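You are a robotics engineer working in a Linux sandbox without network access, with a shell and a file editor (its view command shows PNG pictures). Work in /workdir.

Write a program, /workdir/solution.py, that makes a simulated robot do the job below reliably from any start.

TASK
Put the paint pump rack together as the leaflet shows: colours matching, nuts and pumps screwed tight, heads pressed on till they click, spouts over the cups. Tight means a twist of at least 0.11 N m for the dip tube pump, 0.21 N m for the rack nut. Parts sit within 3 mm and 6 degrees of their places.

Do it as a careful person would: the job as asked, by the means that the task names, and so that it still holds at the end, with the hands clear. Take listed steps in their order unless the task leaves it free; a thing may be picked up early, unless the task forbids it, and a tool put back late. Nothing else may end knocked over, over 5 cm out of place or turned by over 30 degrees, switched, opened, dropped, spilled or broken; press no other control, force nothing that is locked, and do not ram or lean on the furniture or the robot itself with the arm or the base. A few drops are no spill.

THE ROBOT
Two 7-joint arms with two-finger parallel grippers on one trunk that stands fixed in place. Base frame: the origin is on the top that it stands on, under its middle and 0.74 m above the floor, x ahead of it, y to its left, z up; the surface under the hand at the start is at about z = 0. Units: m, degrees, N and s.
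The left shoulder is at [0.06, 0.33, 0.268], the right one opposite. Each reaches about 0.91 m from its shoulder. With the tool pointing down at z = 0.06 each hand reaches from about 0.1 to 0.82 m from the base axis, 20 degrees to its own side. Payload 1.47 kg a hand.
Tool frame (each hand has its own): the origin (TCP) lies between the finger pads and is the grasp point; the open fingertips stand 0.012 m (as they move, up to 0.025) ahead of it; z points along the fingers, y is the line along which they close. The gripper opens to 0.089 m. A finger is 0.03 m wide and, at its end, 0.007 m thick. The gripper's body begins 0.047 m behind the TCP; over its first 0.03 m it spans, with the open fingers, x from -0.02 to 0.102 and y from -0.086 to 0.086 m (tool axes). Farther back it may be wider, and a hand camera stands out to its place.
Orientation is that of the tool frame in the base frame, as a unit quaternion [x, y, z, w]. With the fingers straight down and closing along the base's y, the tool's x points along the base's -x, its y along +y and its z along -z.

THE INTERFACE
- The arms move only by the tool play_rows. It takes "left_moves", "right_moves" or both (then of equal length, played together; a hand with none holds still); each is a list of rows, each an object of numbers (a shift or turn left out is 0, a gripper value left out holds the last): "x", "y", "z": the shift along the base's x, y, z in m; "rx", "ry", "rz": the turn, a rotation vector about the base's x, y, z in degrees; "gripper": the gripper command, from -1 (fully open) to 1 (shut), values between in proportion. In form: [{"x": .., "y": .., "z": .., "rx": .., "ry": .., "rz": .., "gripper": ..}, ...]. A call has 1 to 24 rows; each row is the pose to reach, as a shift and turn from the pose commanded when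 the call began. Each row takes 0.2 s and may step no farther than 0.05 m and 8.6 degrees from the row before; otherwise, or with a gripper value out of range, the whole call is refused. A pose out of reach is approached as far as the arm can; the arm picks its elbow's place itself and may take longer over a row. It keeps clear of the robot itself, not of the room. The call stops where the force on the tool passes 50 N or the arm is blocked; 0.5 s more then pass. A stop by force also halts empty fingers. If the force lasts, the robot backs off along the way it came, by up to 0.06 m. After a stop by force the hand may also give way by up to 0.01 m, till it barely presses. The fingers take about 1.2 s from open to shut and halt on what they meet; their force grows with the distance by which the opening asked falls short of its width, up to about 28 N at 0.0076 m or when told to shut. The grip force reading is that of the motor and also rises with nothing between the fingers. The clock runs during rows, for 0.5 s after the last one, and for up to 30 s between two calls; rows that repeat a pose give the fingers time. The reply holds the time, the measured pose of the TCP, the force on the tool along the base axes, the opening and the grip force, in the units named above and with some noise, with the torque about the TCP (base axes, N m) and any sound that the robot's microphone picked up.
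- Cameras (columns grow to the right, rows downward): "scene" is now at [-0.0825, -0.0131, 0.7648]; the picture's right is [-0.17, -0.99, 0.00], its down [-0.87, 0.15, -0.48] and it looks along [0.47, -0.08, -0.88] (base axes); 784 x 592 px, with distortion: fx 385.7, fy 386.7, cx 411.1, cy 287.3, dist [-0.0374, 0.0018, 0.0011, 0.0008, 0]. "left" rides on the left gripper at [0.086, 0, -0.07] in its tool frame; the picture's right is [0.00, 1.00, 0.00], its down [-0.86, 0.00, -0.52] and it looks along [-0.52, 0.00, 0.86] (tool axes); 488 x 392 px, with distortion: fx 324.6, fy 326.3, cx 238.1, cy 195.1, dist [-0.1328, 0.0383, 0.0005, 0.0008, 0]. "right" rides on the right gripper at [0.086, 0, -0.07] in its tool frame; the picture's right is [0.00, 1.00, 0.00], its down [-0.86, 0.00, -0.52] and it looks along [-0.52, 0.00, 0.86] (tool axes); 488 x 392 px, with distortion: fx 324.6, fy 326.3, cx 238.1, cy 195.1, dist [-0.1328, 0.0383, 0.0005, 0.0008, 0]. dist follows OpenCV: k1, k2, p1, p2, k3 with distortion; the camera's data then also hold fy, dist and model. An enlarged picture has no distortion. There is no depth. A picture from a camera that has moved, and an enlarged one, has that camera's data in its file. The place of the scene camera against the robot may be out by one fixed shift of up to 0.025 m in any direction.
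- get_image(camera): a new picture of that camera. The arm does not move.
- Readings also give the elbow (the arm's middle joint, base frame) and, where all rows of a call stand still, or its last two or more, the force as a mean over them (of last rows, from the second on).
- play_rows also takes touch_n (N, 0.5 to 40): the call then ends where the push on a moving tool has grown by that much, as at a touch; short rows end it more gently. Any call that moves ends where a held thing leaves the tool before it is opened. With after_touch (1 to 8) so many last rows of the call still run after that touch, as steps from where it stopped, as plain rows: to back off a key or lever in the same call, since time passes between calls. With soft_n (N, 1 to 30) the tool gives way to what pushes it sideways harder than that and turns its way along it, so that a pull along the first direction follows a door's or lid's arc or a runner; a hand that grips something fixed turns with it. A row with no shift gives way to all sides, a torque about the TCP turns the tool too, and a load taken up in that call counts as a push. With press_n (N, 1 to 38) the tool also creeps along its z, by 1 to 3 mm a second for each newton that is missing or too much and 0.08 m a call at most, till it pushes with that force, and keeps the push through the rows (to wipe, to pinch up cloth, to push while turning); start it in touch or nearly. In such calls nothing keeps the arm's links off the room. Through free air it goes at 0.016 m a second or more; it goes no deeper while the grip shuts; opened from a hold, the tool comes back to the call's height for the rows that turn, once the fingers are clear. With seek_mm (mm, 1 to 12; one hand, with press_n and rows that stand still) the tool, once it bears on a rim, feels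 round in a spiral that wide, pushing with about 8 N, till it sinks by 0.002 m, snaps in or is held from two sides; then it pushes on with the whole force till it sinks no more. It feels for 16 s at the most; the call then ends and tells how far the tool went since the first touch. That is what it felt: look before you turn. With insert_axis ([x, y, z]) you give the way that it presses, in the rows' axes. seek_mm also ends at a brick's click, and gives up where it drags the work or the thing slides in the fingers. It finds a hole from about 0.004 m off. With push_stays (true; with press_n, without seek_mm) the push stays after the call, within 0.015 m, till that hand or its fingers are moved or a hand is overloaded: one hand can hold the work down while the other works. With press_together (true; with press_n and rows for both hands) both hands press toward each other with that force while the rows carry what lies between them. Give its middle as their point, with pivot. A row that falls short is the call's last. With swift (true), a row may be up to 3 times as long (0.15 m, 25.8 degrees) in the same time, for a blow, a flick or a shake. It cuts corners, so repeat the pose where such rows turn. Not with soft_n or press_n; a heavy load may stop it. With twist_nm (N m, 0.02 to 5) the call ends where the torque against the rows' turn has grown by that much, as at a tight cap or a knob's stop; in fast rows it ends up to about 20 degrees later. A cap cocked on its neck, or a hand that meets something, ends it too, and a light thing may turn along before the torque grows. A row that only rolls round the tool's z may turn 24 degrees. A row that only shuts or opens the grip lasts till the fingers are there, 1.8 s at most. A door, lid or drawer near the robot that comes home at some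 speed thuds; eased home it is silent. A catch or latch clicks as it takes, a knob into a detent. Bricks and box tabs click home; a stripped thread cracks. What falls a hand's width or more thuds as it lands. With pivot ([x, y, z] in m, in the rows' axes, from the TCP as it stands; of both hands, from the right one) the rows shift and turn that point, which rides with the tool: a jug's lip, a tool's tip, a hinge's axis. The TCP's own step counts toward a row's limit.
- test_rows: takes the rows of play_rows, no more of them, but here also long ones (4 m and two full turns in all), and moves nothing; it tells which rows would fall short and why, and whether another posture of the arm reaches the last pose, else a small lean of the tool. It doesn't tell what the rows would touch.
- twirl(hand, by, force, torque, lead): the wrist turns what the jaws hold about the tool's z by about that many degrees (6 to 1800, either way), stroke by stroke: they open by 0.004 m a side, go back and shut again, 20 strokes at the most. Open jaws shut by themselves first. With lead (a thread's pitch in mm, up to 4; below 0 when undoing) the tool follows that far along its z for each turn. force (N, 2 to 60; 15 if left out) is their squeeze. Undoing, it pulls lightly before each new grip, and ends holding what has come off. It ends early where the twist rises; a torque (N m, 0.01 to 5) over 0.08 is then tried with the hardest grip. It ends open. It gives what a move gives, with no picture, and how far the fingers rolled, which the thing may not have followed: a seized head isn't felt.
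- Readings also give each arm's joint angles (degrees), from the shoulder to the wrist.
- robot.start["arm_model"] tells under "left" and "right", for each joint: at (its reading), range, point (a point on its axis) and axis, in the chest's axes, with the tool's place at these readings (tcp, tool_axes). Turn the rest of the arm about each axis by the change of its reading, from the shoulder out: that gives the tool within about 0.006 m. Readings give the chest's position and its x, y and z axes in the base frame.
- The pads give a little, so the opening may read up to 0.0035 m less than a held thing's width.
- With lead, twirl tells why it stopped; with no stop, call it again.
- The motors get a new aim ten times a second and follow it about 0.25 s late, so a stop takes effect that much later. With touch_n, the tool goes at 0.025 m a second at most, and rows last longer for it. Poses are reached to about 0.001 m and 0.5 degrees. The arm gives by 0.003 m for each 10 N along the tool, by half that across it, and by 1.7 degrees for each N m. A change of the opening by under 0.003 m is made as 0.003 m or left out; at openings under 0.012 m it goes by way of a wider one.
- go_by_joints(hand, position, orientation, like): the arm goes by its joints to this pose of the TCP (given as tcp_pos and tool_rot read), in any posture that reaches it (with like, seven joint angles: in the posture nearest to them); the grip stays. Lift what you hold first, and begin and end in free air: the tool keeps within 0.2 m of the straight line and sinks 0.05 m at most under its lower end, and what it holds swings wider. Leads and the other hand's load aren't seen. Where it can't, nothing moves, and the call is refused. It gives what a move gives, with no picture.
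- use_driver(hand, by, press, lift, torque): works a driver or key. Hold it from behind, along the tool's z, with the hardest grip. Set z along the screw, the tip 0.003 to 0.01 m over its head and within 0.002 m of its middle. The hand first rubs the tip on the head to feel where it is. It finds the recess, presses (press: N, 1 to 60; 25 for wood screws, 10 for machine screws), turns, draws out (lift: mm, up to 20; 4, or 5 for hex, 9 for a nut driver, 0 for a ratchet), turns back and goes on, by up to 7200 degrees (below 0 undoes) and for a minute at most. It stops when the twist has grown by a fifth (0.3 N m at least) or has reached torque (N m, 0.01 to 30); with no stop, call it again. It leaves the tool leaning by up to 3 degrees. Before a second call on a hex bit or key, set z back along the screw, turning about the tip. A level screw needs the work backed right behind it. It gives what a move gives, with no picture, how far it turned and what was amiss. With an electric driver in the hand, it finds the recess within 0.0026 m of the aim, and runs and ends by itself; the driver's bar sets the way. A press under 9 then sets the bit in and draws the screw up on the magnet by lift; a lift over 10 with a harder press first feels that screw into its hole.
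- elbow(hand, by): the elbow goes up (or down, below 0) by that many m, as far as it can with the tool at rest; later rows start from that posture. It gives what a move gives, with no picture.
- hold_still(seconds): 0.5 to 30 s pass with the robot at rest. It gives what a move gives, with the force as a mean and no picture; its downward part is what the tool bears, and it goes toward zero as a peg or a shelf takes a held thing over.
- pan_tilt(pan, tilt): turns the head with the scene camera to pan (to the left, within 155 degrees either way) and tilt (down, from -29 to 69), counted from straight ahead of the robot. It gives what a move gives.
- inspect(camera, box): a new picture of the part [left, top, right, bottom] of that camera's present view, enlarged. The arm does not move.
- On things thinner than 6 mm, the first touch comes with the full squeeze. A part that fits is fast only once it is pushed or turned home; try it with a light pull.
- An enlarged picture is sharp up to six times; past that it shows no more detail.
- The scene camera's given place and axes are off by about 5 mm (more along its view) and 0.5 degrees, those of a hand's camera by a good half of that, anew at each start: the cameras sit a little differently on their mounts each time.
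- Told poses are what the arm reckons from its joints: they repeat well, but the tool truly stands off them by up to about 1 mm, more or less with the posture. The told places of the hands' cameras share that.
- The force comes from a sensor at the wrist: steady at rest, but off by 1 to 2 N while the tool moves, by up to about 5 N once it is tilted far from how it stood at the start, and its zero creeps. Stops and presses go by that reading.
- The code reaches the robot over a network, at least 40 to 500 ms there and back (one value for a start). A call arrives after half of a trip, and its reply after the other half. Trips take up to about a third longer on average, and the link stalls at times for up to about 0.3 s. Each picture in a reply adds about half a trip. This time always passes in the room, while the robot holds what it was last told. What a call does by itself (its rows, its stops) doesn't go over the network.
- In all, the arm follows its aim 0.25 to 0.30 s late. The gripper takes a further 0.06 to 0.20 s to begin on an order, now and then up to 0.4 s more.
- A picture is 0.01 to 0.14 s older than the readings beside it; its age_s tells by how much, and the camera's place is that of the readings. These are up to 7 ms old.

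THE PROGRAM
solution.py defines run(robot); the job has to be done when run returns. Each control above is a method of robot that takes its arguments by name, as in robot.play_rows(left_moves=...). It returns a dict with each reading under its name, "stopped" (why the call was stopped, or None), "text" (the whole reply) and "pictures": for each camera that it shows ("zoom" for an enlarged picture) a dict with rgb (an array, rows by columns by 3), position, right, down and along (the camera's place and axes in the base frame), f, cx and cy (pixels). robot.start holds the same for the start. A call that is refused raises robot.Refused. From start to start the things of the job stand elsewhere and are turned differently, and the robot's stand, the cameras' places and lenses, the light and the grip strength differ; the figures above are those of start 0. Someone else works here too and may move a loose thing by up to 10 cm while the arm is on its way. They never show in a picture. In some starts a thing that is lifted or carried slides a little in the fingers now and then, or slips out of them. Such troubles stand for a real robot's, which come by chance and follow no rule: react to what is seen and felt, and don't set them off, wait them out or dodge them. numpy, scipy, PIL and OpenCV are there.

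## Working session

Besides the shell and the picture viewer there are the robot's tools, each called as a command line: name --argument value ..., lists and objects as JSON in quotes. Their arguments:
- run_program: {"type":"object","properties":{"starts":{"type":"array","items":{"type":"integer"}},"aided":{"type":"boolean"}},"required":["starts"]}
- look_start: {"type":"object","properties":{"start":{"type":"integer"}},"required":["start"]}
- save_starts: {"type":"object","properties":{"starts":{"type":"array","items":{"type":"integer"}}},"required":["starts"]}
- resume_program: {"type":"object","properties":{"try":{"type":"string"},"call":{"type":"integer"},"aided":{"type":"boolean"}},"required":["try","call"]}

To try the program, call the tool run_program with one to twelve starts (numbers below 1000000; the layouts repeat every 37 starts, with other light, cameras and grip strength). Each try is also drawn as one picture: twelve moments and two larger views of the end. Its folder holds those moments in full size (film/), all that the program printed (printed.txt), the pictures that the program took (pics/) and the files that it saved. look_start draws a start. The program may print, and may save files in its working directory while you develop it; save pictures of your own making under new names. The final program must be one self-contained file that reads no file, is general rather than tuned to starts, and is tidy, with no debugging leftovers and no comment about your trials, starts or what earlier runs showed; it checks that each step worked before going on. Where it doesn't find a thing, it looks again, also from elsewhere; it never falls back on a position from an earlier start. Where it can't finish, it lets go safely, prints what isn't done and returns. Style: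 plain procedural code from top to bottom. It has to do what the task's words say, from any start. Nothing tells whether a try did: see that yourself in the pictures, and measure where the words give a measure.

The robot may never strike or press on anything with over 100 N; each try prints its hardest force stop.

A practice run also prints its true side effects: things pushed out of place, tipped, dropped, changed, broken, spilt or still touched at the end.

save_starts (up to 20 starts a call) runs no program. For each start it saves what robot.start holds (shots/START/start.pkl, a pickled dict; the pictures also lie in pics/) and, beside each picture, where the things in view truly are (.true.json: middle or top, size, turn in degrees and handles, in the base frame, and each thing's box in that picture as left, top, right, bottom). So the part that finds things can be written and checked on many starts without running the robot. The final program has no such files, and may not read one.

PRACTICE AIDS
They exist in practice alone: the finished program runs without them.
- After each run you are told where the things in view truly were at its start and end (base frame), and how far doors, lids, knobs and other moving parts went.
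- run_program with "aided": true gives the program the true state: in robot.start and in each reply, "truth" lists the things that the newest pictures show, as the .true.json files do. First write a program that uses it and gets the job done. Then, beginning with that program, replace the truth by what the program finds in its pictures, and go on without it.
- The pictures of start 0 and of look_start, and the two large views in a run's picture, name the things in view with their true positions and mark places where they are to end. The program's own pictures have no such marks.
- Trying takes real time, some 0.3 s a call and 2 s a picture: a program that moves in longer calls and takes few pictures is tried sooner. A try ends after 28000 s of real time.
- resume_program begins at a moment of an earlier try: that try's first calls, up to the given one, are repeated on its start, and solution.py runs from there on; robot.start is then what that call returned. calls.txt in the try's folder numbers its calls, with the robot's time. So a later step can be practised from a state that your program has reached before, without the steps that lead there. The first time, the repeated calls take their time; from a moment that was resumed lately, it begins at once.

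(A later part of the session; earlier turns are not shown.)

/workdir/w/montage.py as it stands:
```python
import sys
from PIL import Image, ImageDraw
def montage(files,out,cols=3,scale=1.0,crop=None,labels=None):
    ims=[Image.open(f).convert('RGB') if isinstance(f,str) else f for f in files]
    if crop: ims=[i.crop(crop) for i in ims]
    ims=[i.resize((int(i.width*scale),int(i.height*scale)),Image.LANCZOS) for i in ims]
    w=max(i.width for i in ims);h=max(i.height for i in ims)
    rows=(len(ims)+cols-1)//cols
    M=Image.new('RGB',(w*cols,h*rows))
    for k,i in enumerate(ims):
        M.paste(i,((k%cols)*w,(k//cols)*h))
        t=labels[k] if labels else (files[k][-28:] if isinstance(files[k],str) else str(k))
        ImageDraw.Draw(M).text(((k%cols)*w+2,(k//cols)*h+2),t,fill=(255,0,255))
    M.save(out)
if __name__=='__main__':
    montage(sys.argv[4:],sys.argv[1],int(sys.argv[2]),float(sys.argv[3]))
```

```bash
cd /workdir; ls; ls w src runs; cat src/10_head.py src/20_shapes.py
```

```text
pics
runs
shots
solution.py
src
start0
w
runs:
003_start0
004_start0
005_start0
006_start0
007_start0
008_start0
009_start12

src:
10_head.py
20_shapes.py
30_arm.py

w:
__pycache__
cams0.pkl
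dev.py
geo.py
m.png
m2.png
montage.py
sheet.py
t1.py
t2.py
t3.py
t4.py
top0.png
top1.png
top2.png
top3.png
"""Puts the paint pump rack together: bottles, neck plate, nuts, pumps, cups, heads.

Poses are 4 x 4 matrices in the base frame, lengths are in metres and angles in degrees.
Every thing is found by laying its outline over pictures, and every move is checked against
a model of the things, the room and the robot before it is made.
"""
import itertools

import cv2
import numpy as np
from scipy.spatial.transform import Rotation

X, Y, Z = np.eye(3)
HANDS = ("left", "right")
OTHER = {"left": "right", "right": "left"}
MIRROR = {"left": -1, "right": 1}
COLOURS = ("red", "yellow", "blue")
FULL_OPEN = 0.0888

ROBOT = {}   # the link to the robot, its last reading, arm models and camera corrections
THINGS = {}  # name -> kind, colour and pose of every thing that has been found
HELD = {}    # hand -> name of the thing that it holds, and that thing's pose in the tool frame


class Trouble(Exception):
    """A step did not go as planned."""


# ---------------------------------------------------------------- geometry

def unit(v):
    return v / np.maximum(np.linalg.norm(v, axis=-1, keepdims=True), 1e-12)


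def dot(a, b):
    return (a * b).sum(-1)


def shift(x=0.0, y=0.0, z=0.0):
    x, y, z = np.broadcast_arrays(x, y, z)
    pose = np.tile(np.eye(4), x.shape + (1, 1))
    pose[..., :3, 3] = np.stack([x, y, z], -1)
    return pose


def turn(axis, degrees):
    angle = np.radians(np.asarray(degrees, float))[..., None, None]
    k = np.cross(np.eye(3), axis)
    pose = np.tile(np.eye(4), angle.shape[:-2] + (1, 1))
    pose[..., :3, :3] += np.sin(angle) * k + (1 - np.cos(angle)) * (k @ k)
    return pose


def place_of(pose):
    return pose[..., :3, 3]


def moved(pose, by):
    by = np.asarray(by, float)
    return shift(by[..., 0], by[..., 1], by[..., 2]) @ pose


def rotated(pose, vectors):
    return vectors @ np.swapaxes(pose[..., :3, :3], -1, -2)


def carried(pose, points):
    return rotated(pose, points) + pose[..., None, :3, 3]


def twisted(pose, by, rotation_vector):
    """The pose shifted, and turned about its own origin; both are given in base axes."""
    result = moved(pose, by)
    result[:3, :3] = Rotation.from_rotvec(rotation_vector).as_matrix() @ pose[:3, :3]
    return result


def difference(target, pose):
    """The shift, and the turn as a rotation vector in degrees, that lead to the target."""
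    spin = Rotation.from_matrix(target[:3, :3] @ pose[:3, :3].T).as_rotvec(degrees=True)
    return place_of(target) - place_of(pose), spin


def distance(a, b):
    return np.linalg.norm(place_of(a) - place_of(b), axis=-1)


def angle_between(a, b):
    return np.degrees(np.arccos(np.clip(dot(unit(a), unit(b)), -1, 1)))


def heading(vector):
    return np.degrees(np.arctan2(vector[..., 1], vector[..., 0]))


def combinations(*values):
    """All combinations of the values, as one flat array for each argument."""
    return [grid.ravel() for grid in np.meshgrid(*values, indexing="ij")]


# ---------------------------------------------------------------- shapes
# A solid is a pose, half sizes and the radius by which its edges along z are rounded.

def block(x, y, z, rounding=0.0):
    low, high = np.sort([x, y, z]).T
    return shift(*(low + high) / 2), (high - low) / 2, rounding


def rod(radius, z, x=0.0, y=0.0):
    return block((x - radius, x + radius), (y - radius, y + radius), z, radius)


def placed(pose, solids):
    return [(pose @ at, half, rounding) for at, half, rounding in solids]


def both(half):
    return -half, half


# The rack's origin lies on the table under its middle pocket, with the cup rings toward -x.
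POCKET_Y = {"red": 0.085, "yellow": 0.0, "blue": -0.085}
POST_Y = (0.15, -0.15)
RING_X = -0.058
BASE_TOP, POCKET_FLOOR, POCKET_TOP, RING_TOP = 0.014, 0.017, 0.034, 0.021
POST_TOP, PLATE_TOP, STUD_TOP = 0.114, 0.122, 0.131
BOTTLE_HEIGHT = 0.122
NECK_TOP = POCKET_FLOOR + BOTTLE_HEIGHT
TUBE_LENGTH = 0.092
LEAFLET_LEAN = 30.0

# Things stand on their origin. A pump's origin is the middle of its collar's lower rim,
# a head's spout points along x, and the leaflet's origin is the middle of its lower edge.
SOLIDS = {
    "rack": [block((-0.090, 0.042), both(0.17), (0, BASE_TOP))]
    + [block(both(0.031), (y - 0.031, y + 0.031), (0, POCKET_TOP)) for y in POCKET_Y.values()]
    + [rod(0.021, (0, RING_TOP), RING_X, y) for y in POCKET_Y.values()]
    + [rod(0.008, (0, POST_TOP), 0, y) for y in POST_Y]
    + [rod(0.004, (POST_TOP, STUD_TOP), 0, y) for y in POST_Y],
    "bottle": [block(both(0.026), both(0.026), (0, 0.094), 0.005),
               rod(0.0135, (0.094, BOTTLE_HEIGHT))],
    "plate": [block(both(0.0235), both(0.168), (0, 0.008))],
    "nut": [rod(0.0155, (0, 0.020))],
    "pump": [rod(0.019, (0, 0.02)), rod(0.007, (0.02, 0.028)), rod(0.004, (0.028, 0.048)),
             rod(0.008, (-0.03, 0)), rod(0.003, (-TUBE_LENGTH, -0.03))],
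    "cup": [rod(0.018, (0, 0.02)), rod(0.020, (0.02, 0.04))],
    "head": [rod(0.015, (0, 0.027)), block((0.012, 0.061), both(0.004), (0.008, 0.026))],
    "stand": [block(both(0.04), both(0.11), (0, 0.008)),
              block(both(0.025), both(0.105), (0.099, 0.107)),
              block(both(0.025), both(0.105), (0.045, 0.053)),
              block(both(0.025), (0.097, 0.105), (0, 0.107)),
              block(both(0.025), (-0.105, -0.097), (0, 0.107))],
    "leaflet": placed(turn(Y, LEAFLET_LEAN), [block((0, 0.08), both(0.21), (0, 0.306))]),
}
MAST = [rod(0.048, (0, 0.09)), block((-0.11, 0.075), both(0.036), (0.085, 0.125))] + placed(
    shift(z=0.11) @ turn(Y, -15.5), [rod(0.024, (0, 0.62))]) + [
    block((-0.2, -0.03), both(0.08), (0.68, 0.85))]
TABLE = [block(both(2.0), both(2.0), (-0.5, 0))]


def balls_in(solid, radius):
    """Balls (x, y, z, radius) that line a solid from within."""
    at, half, rounding = solid
    radius = min(radius, half.min())
    inner = half - radius
    counts = np.ceil(2 * inner / max(1.3 * radius, 0.0075) - 1e-6).astype(int) + 1
    points = np.stack(combinations(*map(np.linspace, -inner, inner, counts)), -1)
    points = points[(np.abs(points) >= inner - 1e-9).any(1)]
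    if rounding > radius:
        core = np.clip(points[:, :2], rounding - half[:2], half[:2] - rounding)
        out = points[:, :2] - core
        length = np.linalg.norm(out, axis=1, keepdims=True)
        points[:, :2] = core + unit(out) * np.minimum(length, rounding - radius)
    return np.c_[carried(at, points), np.full(len(points), radius)]


def ball_row(start, end, radius, count):
    points = np.moveaxis(np.linspace(start, end, count), 0, -2)
    return np.concatenate([points, np.full(points.shape[:-1] + (1,), radius)], -1)


def balls_at(pose, balls):
    points = carried(pose, balls[:, :3])
    return np.concatenate([points, np.broadcast_to(balls[:, 3:], points.shape[:-1] + (1,))], -1)


def thing_balls(kind):
    return np.concatenate([balls_in(solid, 0.012) for solid in SOLIDS[kind]])


def fingertip(opening):
    """How far the fingertips stand ahead of the TCP; they swing on links."""
    return np.sqrt(0.055 ** 2 - (opening / 2 - 0.0089) ** 2) - 0.030


def hand_balls(opening):
    """The gripper and its camera, in the tool frame."""
    y, tip = opening / 2, fingertip(opening)
    knuckle = (0, y + 0.044, tip - 0.067)
    finger = np.concatenate([
        balls_in(block(both(0.015), (y, y + 0.007), (tip - 0.037, tip)), 0.0005),
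        balls_in(block(both(0.009), (y + 0.007, y + 0.014), (tip - 0.040, tip - 0.009)), 0.003),
        balls_in(block(both(0.016), (y + 0.001, y + 0.018), (tip - 0.050, tip - 0.034)), 0.008),
        ball_row((0, y + 0.014, tip - 0.042), knuckle, 0.008, 5),
        ball_row(knuckle, (0, 0.045, -0.078), 0.008, 4)])
    return np.concatenate([
        finger, finger * (1, -1, 1, 1),
        balls_in(block((-0.024, 0.031), both(0.053), (-0.085, -0.046)), 0.014),
        balls_in(block(both(0.038), both(0.05), (-0.165, -0.075)), 0.028),
        balls_in(block((-0.058, -0.028), both(0.017), (-0.122, -0.078)), 0.011),
        balls_in(block((0.072, 0.108), both(0.017), (-0.098, -0.061)), 0.012),
        ball_row((0.04, 0, -0.117), (0.072, 0, -0.094), 0.008, 4),
        [(0, 0.042, -0.16, 0.012)]])
```

```bash
cd /workdir; cat src/30_arm.py; cat w/dev.py
```

```text
# ---------------------------------------------------------------- kinematics and clearance

def forward(hand, joints):
    """Tool poses, and points on and directions of the joint axes, for rows of joint angles."""
    model = ROBOT["arms"][hand]
    frame = np.tile(ROBOT["chest"], joints.shape[:-1] + (1, 1))
    points, axes = [], []
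    for i in range(7):
        point, axis = np.array(model["point"][i]), unit(np.array(model["axis"][i]))
        points.append(frame[..., :3, :3] @ point + place_of(frame))
        axes.append(frame[..., :3, :3] @ axis)
        step = turn(axis, joints[..., i] - model["at"][i])
        step[..., :3, 3] = point - step[..., :3, :3] @ point
        frame = frame @ step
    tool = shift(*model["tcp"])
    tool[:3, :3] = Rotation.from_matrix(np.transpose(model["tool_axes"])).as_matrix()
    return frame @ tool, np.stack(points, -2), np.stack(axes, -2)


def joint_room(hand, joints):
    low, high = np.transpose(ROBOT["arms"][hand]["range"])
    return np.minimum(joints - low, high - joints)


def inverse(hand, poses, joints, rounds, relax=0.0):
    """Joint angles near the given ones that reach the poses, and whether they do reach them.
    With relax, the spare freedom is used to bring the elbow upright."""
    low, high = np.transpose(ROBOT["arms"][hand]["range"])
    for i in range(rounds + 1):
        tool, points, axes = forward(hand, joints)
        spin = Rotation.from_matrix(poses[:, :3, :3] @ np.swapaxes(tool[:, :3, :3], 1, 2))
        error = np.c_[place_of(poses) - place_of(tool), 0.3 * spin.as_rotvec()]
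        if i == rounds:
            return joints, np.linalg.norm(error, axis=1) < 0.001
        lever = np.cross(axes, place_of(tool)[:, None] - points)
        slopes = np.concatenate([lever, 0.3 * axes], 2)
        jacobian = np.swapaxes(slopes, 1, 2)
        wish = -np.radians(joints) * (0, 0, 1, 0, 0.2, 0, 0) * relax * (i < rounds - 6)
        rest = error[..., None] - jacobian @ wish[..., None]
        step = slopes @ np.linalg.solve(jacobian @ slopes + 2e-4 * np.eye(6), rest)
        step = np.degrees(step[..., 0] + wish)
        step /= np.maximum(1, np.abs(step).max(1, keepdims=True) / 30)
        joints = np.clip(joints + step, low + 4, high - 4)


def foot_of(hand):
    return carried(ROBOT["chest"], np.array(ROBOT["arms"][hand]["point"][:1]))[0] * (1, 1, 0)


def arm_balls(hand, joints):
    """The arm's links as two sets of balls: shoulder and upper arm, and all beyond."""
    tool, points, axes = forward(hand, joints)
    shoulder, elbow, wrist, flange = (points[..., i, :] for i in (1, 3, 4, 6))
    side2, side4, side6 = (MIRROR[hand] * axes[..., i, :] for i in (1, 3, 5))
    up = unit(points[..., 2, :] - shoulder)
    ahead = axes[..., 4, :] * np.sign(dot(axes[..., 4, :], wrist - elbow))[..., None]
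    bend = flange - 0.097 * tool[..., :3, 2]
    upper = [ball_row(shoulder - 0.01 * side2, shoulder + 0.08 * side2, 0.05, 3),
             ball_row(shoulder + 0.08 * side2 + 0.05 * up,
                      shoulder + 0.075 * side2 + 0.1 * up, 0.05, 2),
             ball_row(shoulder + 0.1 * up, shoulder + 0.24 * up, 0.046, 4)]
    lower = [ball_row(elbow + 0.025 * side4, elbow - 0.055 * side4, 0.046, 3),
             ball_row(wrist - 0.26 * ahead - 0.055 * side4, wrist - 0.26 * ahead, 0.044, 2),
             ball_row(wrist - 0.21 * ahead, wrist - 0.13 * ahead, 0.044, 3),
             ball_row(wrist - 0.1 * ahead - 0.04 * side6, wrist - 0.05 * side6, 0.04, 4),
             ball_row(wrist, bend, 0.043, 3), ball_row(bend, flange, 0.041, 4)]
    return np.concatenate(upper, -2), np.concatenate(lower, -2)


def solids_gap(balls, solids, enough=0.05):
    """The least gap between each set of balls and the solids, counted up to enough."""
    flat = balls.reshape(-1, 4).astype(np.float32)
    gaps = np.full(len(flat), enough, np.float32)
    reach = enough + flat[:, 3].max()
    low, high = flat[:, :3].min(0) - reach, flat[:, :3].max(0) + reach
    for at, half, rounding in solids:
        extent = np.abs(at[:3, :3]) @ half
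        if (place_of(at) - extent > high).any() or (place_of(at) + extent < low).any():
            continue
        frame = np.linalg.inv(at).astype(np.float32)
        x, y, z = np.abs(frame[:3, :3] @ flat[:, :3].T + frame[:3, 3:]) - np.float32(half)[:, None]
        near = np.flatnonzero(np.maximum(np.maximum(x, y), z) < reach)
        x, y, z = x[near] + rounding, y[near] + rounding, z[near]
        out = np.hypot(np.maximum(x, 0), np.maximum(y, 0)) + np.minimum(np.maximum(x, y), 0)
        out -= rounding
        gap = np.hypot(np.maximum(out, 0), np.maximum(z, 0)) + np.minimum(np.maximum(out, z), 0)
        gaps[near] = np.minimum(gaps[near], gap - flat[near, 3])
    return gaps.reshape(balls.shape[:-1]).min(-1)


def balls_gap(a, b):
    squares = (dot(a[..., :3], a[..., :3])[..., :, None] + dot(b[..., :3], b[..., :3])[..., None, :]
               - 2 * a[..., :3] @ np.swapaxes(b[..., :3], -1, -2))
    gaps = np.sqrt(np.maximum(squares, 0)) - a[..., :, None, 3] - b[..., None, :, 3]
    return gaps.min((-1, -2))


def thing_solids(without=()):
    held = [name for name, _ in HELD.values()]
    return [solid for name, thing in THINGS.items() if name not in (*without, *held)
            for solid in placed(thing["pose"], SOLIDS[thing["kind"]])]


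def robot_solids():
    """The parts of the robot that never move."""
    feet = [foot_of(hand) for hand in HANDS]
    return MAST + [solid for x, y, _ in feet for solid in (
        rod(0.064, (0, 0.012), x, y), rod(0.049, (0, 0.32), x, y),
        block((x - 0.11, x), (y - 0.03, y + 0.03), (0, 0.06)))]


def room_solids():
    """The board behind the work and the wall on its left, as near as they may be."""
    x, y = place_of(THINGS["rack"]["pose"])[:2] if "rack" in THINGS else (0.36, 0.4)
    wall = max(y + 0.69, foot_of("left")[1] + 0.16)
    return [block((x + 0.36, 2), both(2.0), (0, 2)), block(both(2.0), (wall, 2), (0, 2))]


def obstacles(without=()):
    return thing_solids(without) + robot_solids() + room_solids()


def tool_balls(hand):
    """The gripper as it is now and what it holds, in the tool frame."""
    balls = hand_balls(opening_of(hand))
    if hand in HELD:
        name, hold = HELD[hand]
        balls = np.r_[balls, balls_at(hold, thing_balls(THINGS[name]["kind"]))]
    return balls


def robot_balls(hand, joints):
    return np.concatenate([*arm_balls(hand, joints),
                           balls_at(forward(hand, joints)[0], tool_balls(hand))], -2)


def arm_gap(hand, joints, solids):
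    """The gap from the arm's links to the solids, and from its upper part to its own hand."""
    upper, lower = arm_balls(hand, joints)
    gripper = balls_at(forward(hand, joints)[0], hand_balls(0.05)[::3])
    return np.minimum.reduce([
        solids_gap(lower, solids + TABLE), solids_gap(upper, room_solids() + MAST),
        balls_gap(upper, np.concatenate([lower[..., -7:, :], gripper], -2))])


def postures(hand, paths, solids):
    """For each path of tool poses: the best joint angles along it, and their cost.
    The cost is infinite where the arm cannot follow the path."""
    count, length = paths.shape[:2]
    azimuth = MIRROR[hand] * heading(place_of(paths[:, 0]) - foot_of(hand))
    starts = np.array([(0, 0, 0, 115, roll, bend, spin) for spin in (-120, 0, 120)
                       for roll, bend in ((0, 60), (80, 60), (-80, 60), (0, -30))], float)
    if (paths[:, 0, 2, 2] < -0.9).all():
        starts = starts[::4]
    joints = np.tile(starts, (count, 1))
    joints[:, 0] = np.repeat(azimuth, len(starts))
    paths = np.repeat(paths, len(starts), 0)
    joints, reached = inverse(hand, paths[:, 0], joints, 28, relax=0.4)
    rows, steps = np.flatnonzero(reached), [joints[reached]]
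    costs, found = np.full(len(paths), np.inf), np.zeros((len(paths), length, 7))
    if len(rows):
        fine = np.ones(len(rows), bool)
        for i in range(1, length):
            joints, reached = inverse(hand, paths[rows, i], steps[-1], 5)
            fine &= reached & (np.abs(joints - steps[-1]).max(1) < 45)
            steps.append(joints)
        joints = np.stack(steps, 1)
        gap = arm_gap(hand, joints, solids).min(1)
        room = joint_room(hand, joints).min(1)
        room[:, 3] = np.minimum(room[:, 3] + 8, joints[..., 3].min(1) - 20)
        cost = (np.abs(joints[:, 0]) @ (0, 0.003, 0.01, 0, 0.004, 0, 0.001)
                + np.maximum(1 - room / 25, 0).max(1) * 2 + np.maximum(1 - gap / 0.035, 0) * 3)
        costs[rows] = np.where(fine & (gap > 0.006), cost, np.inf)
        found[rows] = joints
    best = costs.reshape(count, -1).argmin(1) + np.arange(count) * len(starts)
    return found[best], costs[best]


import numpy as np, pickle, time, json, cv2
from scipy.spatial.transform import Rotation as Rot
A=np.array
S={}
def init(robot):
    S['robot']=robot; S['r']=robot.start; S['n']=0; S['pics']=[]
    S['model']=robot.start.get('arm_model') or pickle.load(open('/workdir/shots/0/start.pkl','rb'))['arm_model']
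def call(name,**kw):
    r=getattr(S['robot'],name)(**kw)
    if 'left_tcp_pos' in r: S['r']=r
    return r
def extra(r):
    skip=('time','left_tcp','left_tool','left_force','left_torque','left_width','left_gripper','left_joint','left_elbow','left_mean','chest','head pan','left joints allow','truth')
    skip=skip+tuple(s.replace('left','right') for s in skip)
    return ' | '.join(l for l in r['text'].split('\n') if not l.startswith(skip))
def show(tag,h,r=None):
    r=r or S['r']
    print(tag,'t',r['time'],'p',r[h+'_tcp_pos'],'F',r[h+'_force'],'T',r[h+'_torque'],'w',r[h+'_width'],'g',r[h+'_gripper_force'],'stop:',extra(r).replace('; the commanded pose now lies on the row\'s line, as far along as the tool got',''))
def pose(h):
    r=S['r']; return A(r[h+'_tcp_pos']),Rot.from_quat(r[h+'_tool_rot']).as_matrix()
def rz(d): return Rot.from_euler('z',d,degrees=True).as_matrix()
def ry(d): return Rot.from_euler('y',d,degrees=True).as_matrix()
def rx(d): return Rot.from_euler('x',d,degrees=True).as_matrix()
def down(yaw=0,lean=0): return rz(yaw)@ry(180+lean)
def fk(h,q):
    m=S['model'][h]; R=np.eye(3); t=A([0,0,0.268]); P=[];X=[]
    for i in range(7):
        p=A(m['point'][i]);a=A(m['axis'][i]);a=a/np.linalg.norm(a)
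        P.append(R@p+t);X.append(R@a)
        Q=Rot.from_rotvec(a*np.radians(q[i]-m['at'][i])).as_matrix()
        t=t+R@(p-Q@p);R=R@Q
    return R@A(m['tcp'])+t,R@A(m['tool_axes']).T,A(P),A(X)
def ik(h,p,R,q0):
    q=A(q0,float); lim=A(S['model'][h]['range'])
    for it in range(100):
        t,Q,P,X=fk(h,q)
        e=np.r_[p-t,0.3*Rot.from_matrix(R@Q.T).as_rotvec()]
        J=np.r_[np.cross(X,t-P).T,0.3*X.T]
        Ji=J.T@np.linalg.inv(J@J.T+1e-4*np.eye(6))
        pull=-np.radians(q)*A([0,0,1,0,0.3,0,0])*0.3*(it<60)
        d=np.degrees(Ji@e+(np.eye(7)-Ji@J)@pull)
        q=np.clip(q+d*min(1,20/np.abs(d).max()),lim[:,0]+5,lim[:,1]-5)
    return q,np.linalg.norm(e)
def best_ik(h,p,R):
    s=1 if h=='right' else -1
    az=np.degrees(np.arctan2(p[1]+s*0.33,p[0]-0.06))*s
    out=[]
    for j7 in(-120,0,120):
        q,e=ik(h,A(p),R,[az,-10,0,120,0,70,j7])
        out.append((e*1e4+abs(q[2])+0.5*abs(q[4])+0.05*abs(q[6]),q,e))
    return min(out,key=lambda x:x[0])[1:]
def go(h,p,R,like=True):
    kw={}
    if like:
        q,e=best_ik(h,p,R); kw['like']=[float(x) for x in q]
    try:
        r=call('go_by_joints',hand=h,position=[float(x) for x in p],orientation=[float(x) for x in Rot.from_matrix(R).as_quat()],**kw)
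        print('go',h,np.round(p,3),r['time'],r[h+'_tcp_pos'],r[h+'_joint angles'],np.round(kw.get('like',0)),r['stopped'],extra(r))
        return r
    except S['robot'].Refused as e:
        print('go refused',h,np.round(p,3),e)
def move(h,p=None,R=None,grip=None,step=0.03,turn=7,hold=0,**kw):
    p0,R0=pose(h)
    d=np.zeros(3) if p is None else A(p)-p0
    w=np.zeros(3) if R is None else Rot.from_matrix(R@R0.T).as_rotvec(degrees=True)
    n=int(max(1,np.ceil(np.linalg.norm(d)/step),np.ceil(np.linalg.norm(w)/turn)))
    k=min(n,24-hold)
    rows=[dict(zip(('x','y','z','rx','ry','rz'),map(float,np.r_[d,w]*(i+1)/n))) for i in range(k)]
    rows+=[dict(rows[-1]) for _ in range(hold)]
    if grip is not None: rows[0]['gripper']=float(np.clip(1-grip/0.0444,-1,1))
    r=call('play_rows',**{h+'_moves':rows},**kw)
    if k<n and not r['stopped']: return move(h,p,R,None,step,turn,hold,**kw)
    return r
def exact(h,p,R,**kw):
    move(h,p,R,**kw); return move(h,p,R)
def rel(h,d,**kw): return move(h,pose(h)[0]+A(d),**kw)
def grip(h,w): return call('play_rows',**{h+'_moves':[{'gripper':float(np.clip(1-w/0.0444,-1,1))}]})
def proj(p,P):
    P=np.asarray(P,float)-p['position']
    x=P@p['right'];y=P@p['down'];z=P@p['along']
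    x=x/z;y=y/z
    if 'dist' in p:
        k1,k2,p1,p2,k3=p['dist'];r2=x*x+y*y;f=1+k1*r2+k2*r2*r2+k3*r2**3
        x,y=x*f+2*p1*x*y+p2*(r2+2*x*x),y*f+p1*(r2+2*y*y)+2*p2*x*y
    return np.stack([p['cx']+p['f']*x,p['cy']+p.get('fy',p['f'])*y],-1)
def keep(p,cam,tag,r):
    p=dict(p);p['cam']=cam;p['tag']=tag;p['state']={k:v for k,v in S['r'].items() if k not in('pictures','text')};p['truth']=r.get('truth')
    S['pics'].append(p);S['last_'+cam]=S.get('last_'+cam) if 'dist' not in p else p
    return p
def pic(cam,tag=''):
    r=call('get_image',camera=cam); return keep(r['pictures'][cam],cam,tag,r)
def zoom(cam,P,size,tag=''):
    p=pic(cam,tag+'_full'); u=proj(p,P); d=(A(P)-p['position'])@p['along']; hw=size/2*p['f']/d
    H,Wd=p['rgb'].shape[:2]; hh=hw*H/Wd
    b=[max(0,u[0]-hw),max(0,u[1]-hh),min(Wd,u[0]+hw),min(H,u[1]+hh)]
    r=call('inspect',camera=cam,box=[int(x) for x in b]); return keep(r['pictures']['zoom'],cam,tag,r)
CAM=A([0.086,0,-0.07]); ALONG=A([-0.5187,0,0.855])
def look(h,P,R,dist):
    return A(P)-R@(CAM+ALONG*dist)
def save(name='pics.pkl'): pickle.dump(S['pics'],open(name,'wb'))
def truth(r=None):
    r=r or call('get_image',camera='scene'); t=r['truth']
    return t['things'] if isinstance(t,dict) and 'things' in t else t
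```

```bash
cd /workdir; cat w/geo.py; cat w/sheet.py; cat solution.py
```

```text
import sys; sys.path.insert(0,'/workdir/w')
from dev import *
from PIL import Image
from montage import montage
def unit(v): return v/np.linalg.norm(v,axis=-1,keepdims=True)
def chan(p,name):
    key='_'+name
    if key not in p:
        I=(p['rgb'].astype(np.float32)/255)
        r,g,b=I[...,0],I[...,1],I[...,2]
        p[key]=cv2.GaussianBlur({'light':(r+g+b)/3,'dark':-(r+g+b)/3,'red':r-np.maximum(g,b),'yellow':np.minimum(r,g)-b,'blue':b-r,'wood':r-b}[name],(0,0),0.5)
    return p[key]
def sample(img,uv):
    return cv2.remap(img,uv[...,0].astype(np.float32),uv[...,1].astype(np.float32),cv2.INTER_CUBIC,borderMode=cv2.BORDER_REPLICATE)
def search(p,P,N,name,reach):
    d=np.linalg.norm(P-p['position'],axis=1); px=d/p['f']
    n=int(np.ceil(reach/np.median(px)*2))+3
    s=np.arange(-n,n+1)*0.5*np.median(px)
    uv=proj(p,P[:,None]+s[None,:,None]*N[:,None])
    H,W=p['rgb'].shape[:2]
    ok=((uv>1)&(uv<[W-2,H-2])).all((1,2))&((P-p['position'])@p['along']>0.02)
    if name=='any':
        v=sample(p['rgb'].astype(np.float32)/255,uv); g=np.linalg.norm(v[:,:-2]-v[:,2:],axis=2)
    else:
        v=sample(chan(p,name),uv); g=v[:,:-2]-v[:,2:]
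    s=s[1:-1]
    k=np.argmax((g*np.exp(-0.5*(s/reach)**2))[:,1:-1],1)+1; i=np.arange(len(P))
    a,b,c=g[i,k-1],g[i,k],g[i,k+1]
    off=np.clip(0.5*(a-c)/np.minimum(a-2*b+c,-1e-6),-1,1)
    return s[k]+off*(s[1]-s[0]),b*ok,px
def box(c,h,R,eye,n=8):
    out=[];e=R.T@(eye-c)
    for ax in range(3):
        u,v=[(1,2),(0,2),(0,1)][ax]
        for su in(-1,1):
            for sv in(-1,1):
                vis=(su*e[u]>h[u])!=(sv*e[v]>h[v])
                P=np.zeros((n,3));P[:,ax]=np.linspace(-.8,.8,n)*h[ax];P[:,u]=su*h[u];P[:,v]=sv*h[v]
                T=np.zeros(3);T[ax]=1;N=unit(np.cross(T,P-e));o=np.zeros(3);o[u]=su;o[v]=sv
                N*=np.sign(N@o)[:,None]
                out.append((P@R.T+c,N@R.T,np.full(n,vis)))
    return [np.concatenate(x) for x in zip(*out)]
def circle(c,r,R,eye,part='all',n=32):
    t=(np.arange(n)+.5)*2*np.pi/n;O=np.c_[np.cos(t),np.sin(t),0*t]@R.T;T=np.cross(R[:,2],O)
    P=c+r*O;ray=unit(P-eye);N=unit(np.cross(T,ray));N*=np.sign((N*O).sum(1))[:,None]
    f=(O*ray).sum(1)
    return P,N,{'all':f>-9,'far':f>0.05,'near':f<-0.05}[part]
def sides(c0,r0,c1,r1,eye,n=8):
    out=[];a=unit(c1-c0);L=np.linalg.norm(c1-c0);sl=(r1-r0)/L
    e=eye-c0;ez=e@a;er=e-ez*a;d=np.linalg.norm(er);u=er/d;v=np.cross(a,u)
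    co=(r0+sl*ez)/d;ok=abs(co)<0.95;co=np.clip(co,-.95,.95)
    t=np.linspace(.1,.9,n)[:,None]
    for s in(-1,1):
        o=co*u+s*np.sqrt(1-co*co)*v
        out.append((c0+t*L*a+(r0+t*(r1-r0))*o,np.tile(unit(o-sl*a),(n,1)),np.full(n,ok)))
    return [np.concatenate(x) for x in zip(*out)]
def corrected(p,c):
    q=dict(p);M=np.c_[p['right'],p['down'],p['along']]
    q['position']=p['position']+M@c[:3]
    q['right'],q['down'],q['along']=(M@Rot.from_rotvec(c[3:]).as_matrix()).T
    return q
def fit(pics,model,G,free,reaches,arm=0.0004,cams=None,verbose=True):
    """G: dict of params; free: dict name->sigma. model(G,pic)->list of (P,N,vis,channel)"""
    cams=cams or {c:np.zeros(6) for c in('left','right','scene')}
    cn=list(cams);names=list(free);G0=dict(G);sh=np.zeros((len(pics),3))
    n=len(names)+6*len(cn)+3*len(pics)
    for reach in reaches:
        Hm=np.zeros((n,n));b=np.zeros(n);res=[];draw=[]
        for j,p0 in enumerate(pics):
            for nm in('light','dark','red','yellow','blue','wood'): chan(p0,nm)
            p=corrected(p0,cams[p0['cam']]);p['position']=p['position']+sh[j]
            parts=model(G,p);Js=[];
            if not parts: draw.append((p,[]));continue
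            P=np.concatenate([x[0] for x in parts]);N=np.concatenate([x[1] for x in parts]);vis=np.concatenate([x[2] for x in parts])
            s,g,px=[np.concatenate(y) for y in zip(*[search(p,x[0],x[1],x[3],reach) for x in parts])]
            J=np.zeros((len(P),n))
            for i,k in enumerate(names):
                G2=dict(G);G2[k]+=1e-5
                J[:,i]=((np.concatenate([x[0] for x in model(G2,p)])-P)*N).sum(1)/1e-5
            M=np.c_[p['right'],p['down'],p['along']];o=len(names)+6*cn.index(p0['cam'])
            J[:,o:o+3]=-N@M;J[:,o+3:o+6]=-np.cross(P-p['position'],N)@M
            o=len(names)+6*len(cn)+3*j;J[:,o:o+3]=-N
            use=vis&(g>0.025)
            sig=np.maximum(0.3*px,0.0001)
            w=use/sig**2/(1+(s/np.maximum(reach/3,sig*1.5))**2)**2
            Hm+=J.T@(J*w[:,None]);b+=J.T@(w*s);res.append(s[use]);draw.append((p,P[vis]))
        pr=np.r_[[free[k] for k in names],np.tile([.003]*3+[.006]*3,len(cn)),np.full(3*len(pics),arm)]
        x=np.r_[[G[k]-G0[k] for k in names],np.concatenate([cams[c] for c in cn]),sh.ravel()]
        Hm+=np.diag(1/pr**2);b-=x/pr**2
        C=np.linalg.inv(Hm);d=C@b
        for i,k in enumerate(names):G[k]+=d[i]
        for i,c in enumerate(cn):cams[c]=cams[c]+d[len(names)+6*i:][:6]
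        sh+=d[len(names)+6*len(cn):].reshape(-1,3)
    if verbose:
        print('median res mm',np.median(np.abs(np.concatenate(res)))*1e3)
        print({k:'%.2f±%.2f'%(G[k]*1e3,np.sqrt(C[i,i])*1e3) for i,k in enumerate(names)})
        print({c:(v*1e3).round(2) for c,v in cams.items()}); print('shift max',np.abs(sh).max(0)*1e3, 'rms',sh.std(0)*1e3)
    return G,cams,draw
def drawn(draw,out='/workdir/w/m.png',cols=3,scale=1.3):
    ims=[]
    for p,P in draw:
        I=cv2.resize(p['rgb'],None,fx=scale,fy=scale,interpolation=cv2.INTER_CUBIC)
        if len(P):
            for u in (proj(p,P)+.5)*scale-.5:
                if np.abs(u).max()<5000: cv2.circle(I,(int(u[0]*8),int(u[1]*8)),6,(0,255,0),-1,cv2.LINE_AA,3)
        ims.append(Image.fromarray(I))
    montage(ims,out,cols)
def plane(p,o,ex,ey,w,h,res):
    X,Y=np.meshgrid(np.arange(-w/2,w/2,res),np.arange(-h/2,h/2,res))
    return sample(p['rgb'],proj(p,A(o)+X[...,None]*A(ex)+Y[...,None]*A(ey)))
def gridded(p,o,ex,ey,x0,x1,y0,y1,res,step,gamma=0.7):
    X,Y=np.meshgrid(np.arange(x0,x1,res),np.arange(y0,y1,res))
    I=sample(p['rgb'],proj(p,A(o)+X[...,None]*A(ex)+Y[...,None]*A(ey)))
    I=(255*(I/255.)**gamma).astype(np.uint8);J=I.copy()
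    for x in np.arange(np.ceil(x0/step),x1/step)*step:
        u=int(round((x-x0)/res));cv2.line(J,(u,0),(u,I.shape[0]),(0,255,255),1)
    for y in np.arange(np.ceil(y0/step),y1/step)*step:
        u=int(round((y-y0)/res));cv2.line(J,(0,u),(I.shape[1],u),(0,255,255),1)
    I=cv2.addWeighted(I,.7,J,.3,0)
    for x in np.arange(np.ceil(x0/step),x1/step)*step:
        u=int(round((x-x0)/res));cv2.putText(I,'%d'%round(x*1e3),(u-8,22),0,.35,(255,0,255),1)
    for y in np.arange(np.ceil(y0/step),y1/step)*step:
        u=int(round((y-y0)/res));cv2.putText(I,'%d'%round(y*1e3),(0,u+3),0,.35,(255,0,255),1)
    return Image.fromarray(I)
def tool(p,h):
    return A(p['state'][h+'_tcp_pos']),Rot.from_quat(p['state'][h+'_tool_rot']).as_matrix()
cams0=pickle.load(open('/workdir/w/cams0.pkl','rb'))
def load(run): return [corrected(p,cams0[p['cam']]) for p in pickle.load(open(f'/workdir/runs/{run}/pics.pkl','rb'))]
def back(p,uv,z=0):
    uv=np.atleast_2d(A(uv,float))
    K=A([[p['f'],0,p['cx']],[0,p.get('fy',p['f']),p['cy']],[0,0,1]])
    n=cv2.undistortPoints(uv[:,None],K,A(p.get('dist',np.zeros(5)),float))[:,0]
    d=n[:,:1]*p['right']+n[:,1:]*p['down']+p['along']
    return p['position']+d*((z-p['position'][2])/d[:,2:])
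def shot(s): return pickle.load(open(f'/workdir/shots/{s}/start.pkl','rb'))
def things(s):
    out=[]
    for c in('scene','left','right'):
        for t in json.load(open(f'/workdir/shots/{s}/pics/000_{c}.true.json'))['things']:
            if not any(o['name']==t['name'] and o['centre']==t['centre'] for o in out): out.append(t)
    return out
import sys,pickle
from PIL import Image
sys.path.insert(0,'/workdir/w')
from montage import montage
def sheet(f,idx,out='/workdir/w/m.png',cols=4,scale=1):
    P=pickle.load(open(f,'rb'))
    idx=idx if idx is not None else range(len(P))
    montage([Image.fromarray(P[i]['rgb']) for i in idx],out,cols,scale,labels=[f"{i} {P[i].get('tag')}" for i in idx])
if __name__=='__main__':
    P=pickle.load(open(sys.argv[1],'rb'));print([(i,p.get('tag')) for i,p in enumerate(P)])
    sheet(sys.argv[1],eval(sys.argv[2]),cols=int(sys.argv[3]),scale=float(sys.argv[4]))
import sys; sys.path.insert(0,'/workdir/w')
from dev import *
def goq(h,q):
    t,R,_,_=fk(h,q)
    try:
        r=call('go_by_joints',hand=h,position=list(map(float,t)),orientation=list(map(float,Rot.from_matrix(R).as_quat())),like=q)
        print(r[h+'_joint angles'])
    except S['robot'].Refused as e: print(e)
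def run(robot):
    init(robot)
    L,H='left','right'
    go(L,[0.3,0.42,0.5],down(-105,-59))
    goq(H,[-15,0,0,90,0,90,0]);pic(L,'side')
    goq(H,[75,-30,0,150,0,45,0]);pic(L,'front')
    goq(H,[75,-15,0,30,0,140,0]);pic(L,'front')
    goq(H,[-15,0,0,90,0,90,0])
    goq(H,[-105,0,0,110,0,70,0]);pic(L,'back')
    goq(H,[-15,0,0,90,0,90,0])
    go(H,[0.3,-0.42,0.5],down(105,-59))
    goq(L,[-15,0,0,90,0,90,0]);pic(H,'side')
    goq(L,[75,-15,0,30,0,140,0]);pic(H,'front')
    save()
```

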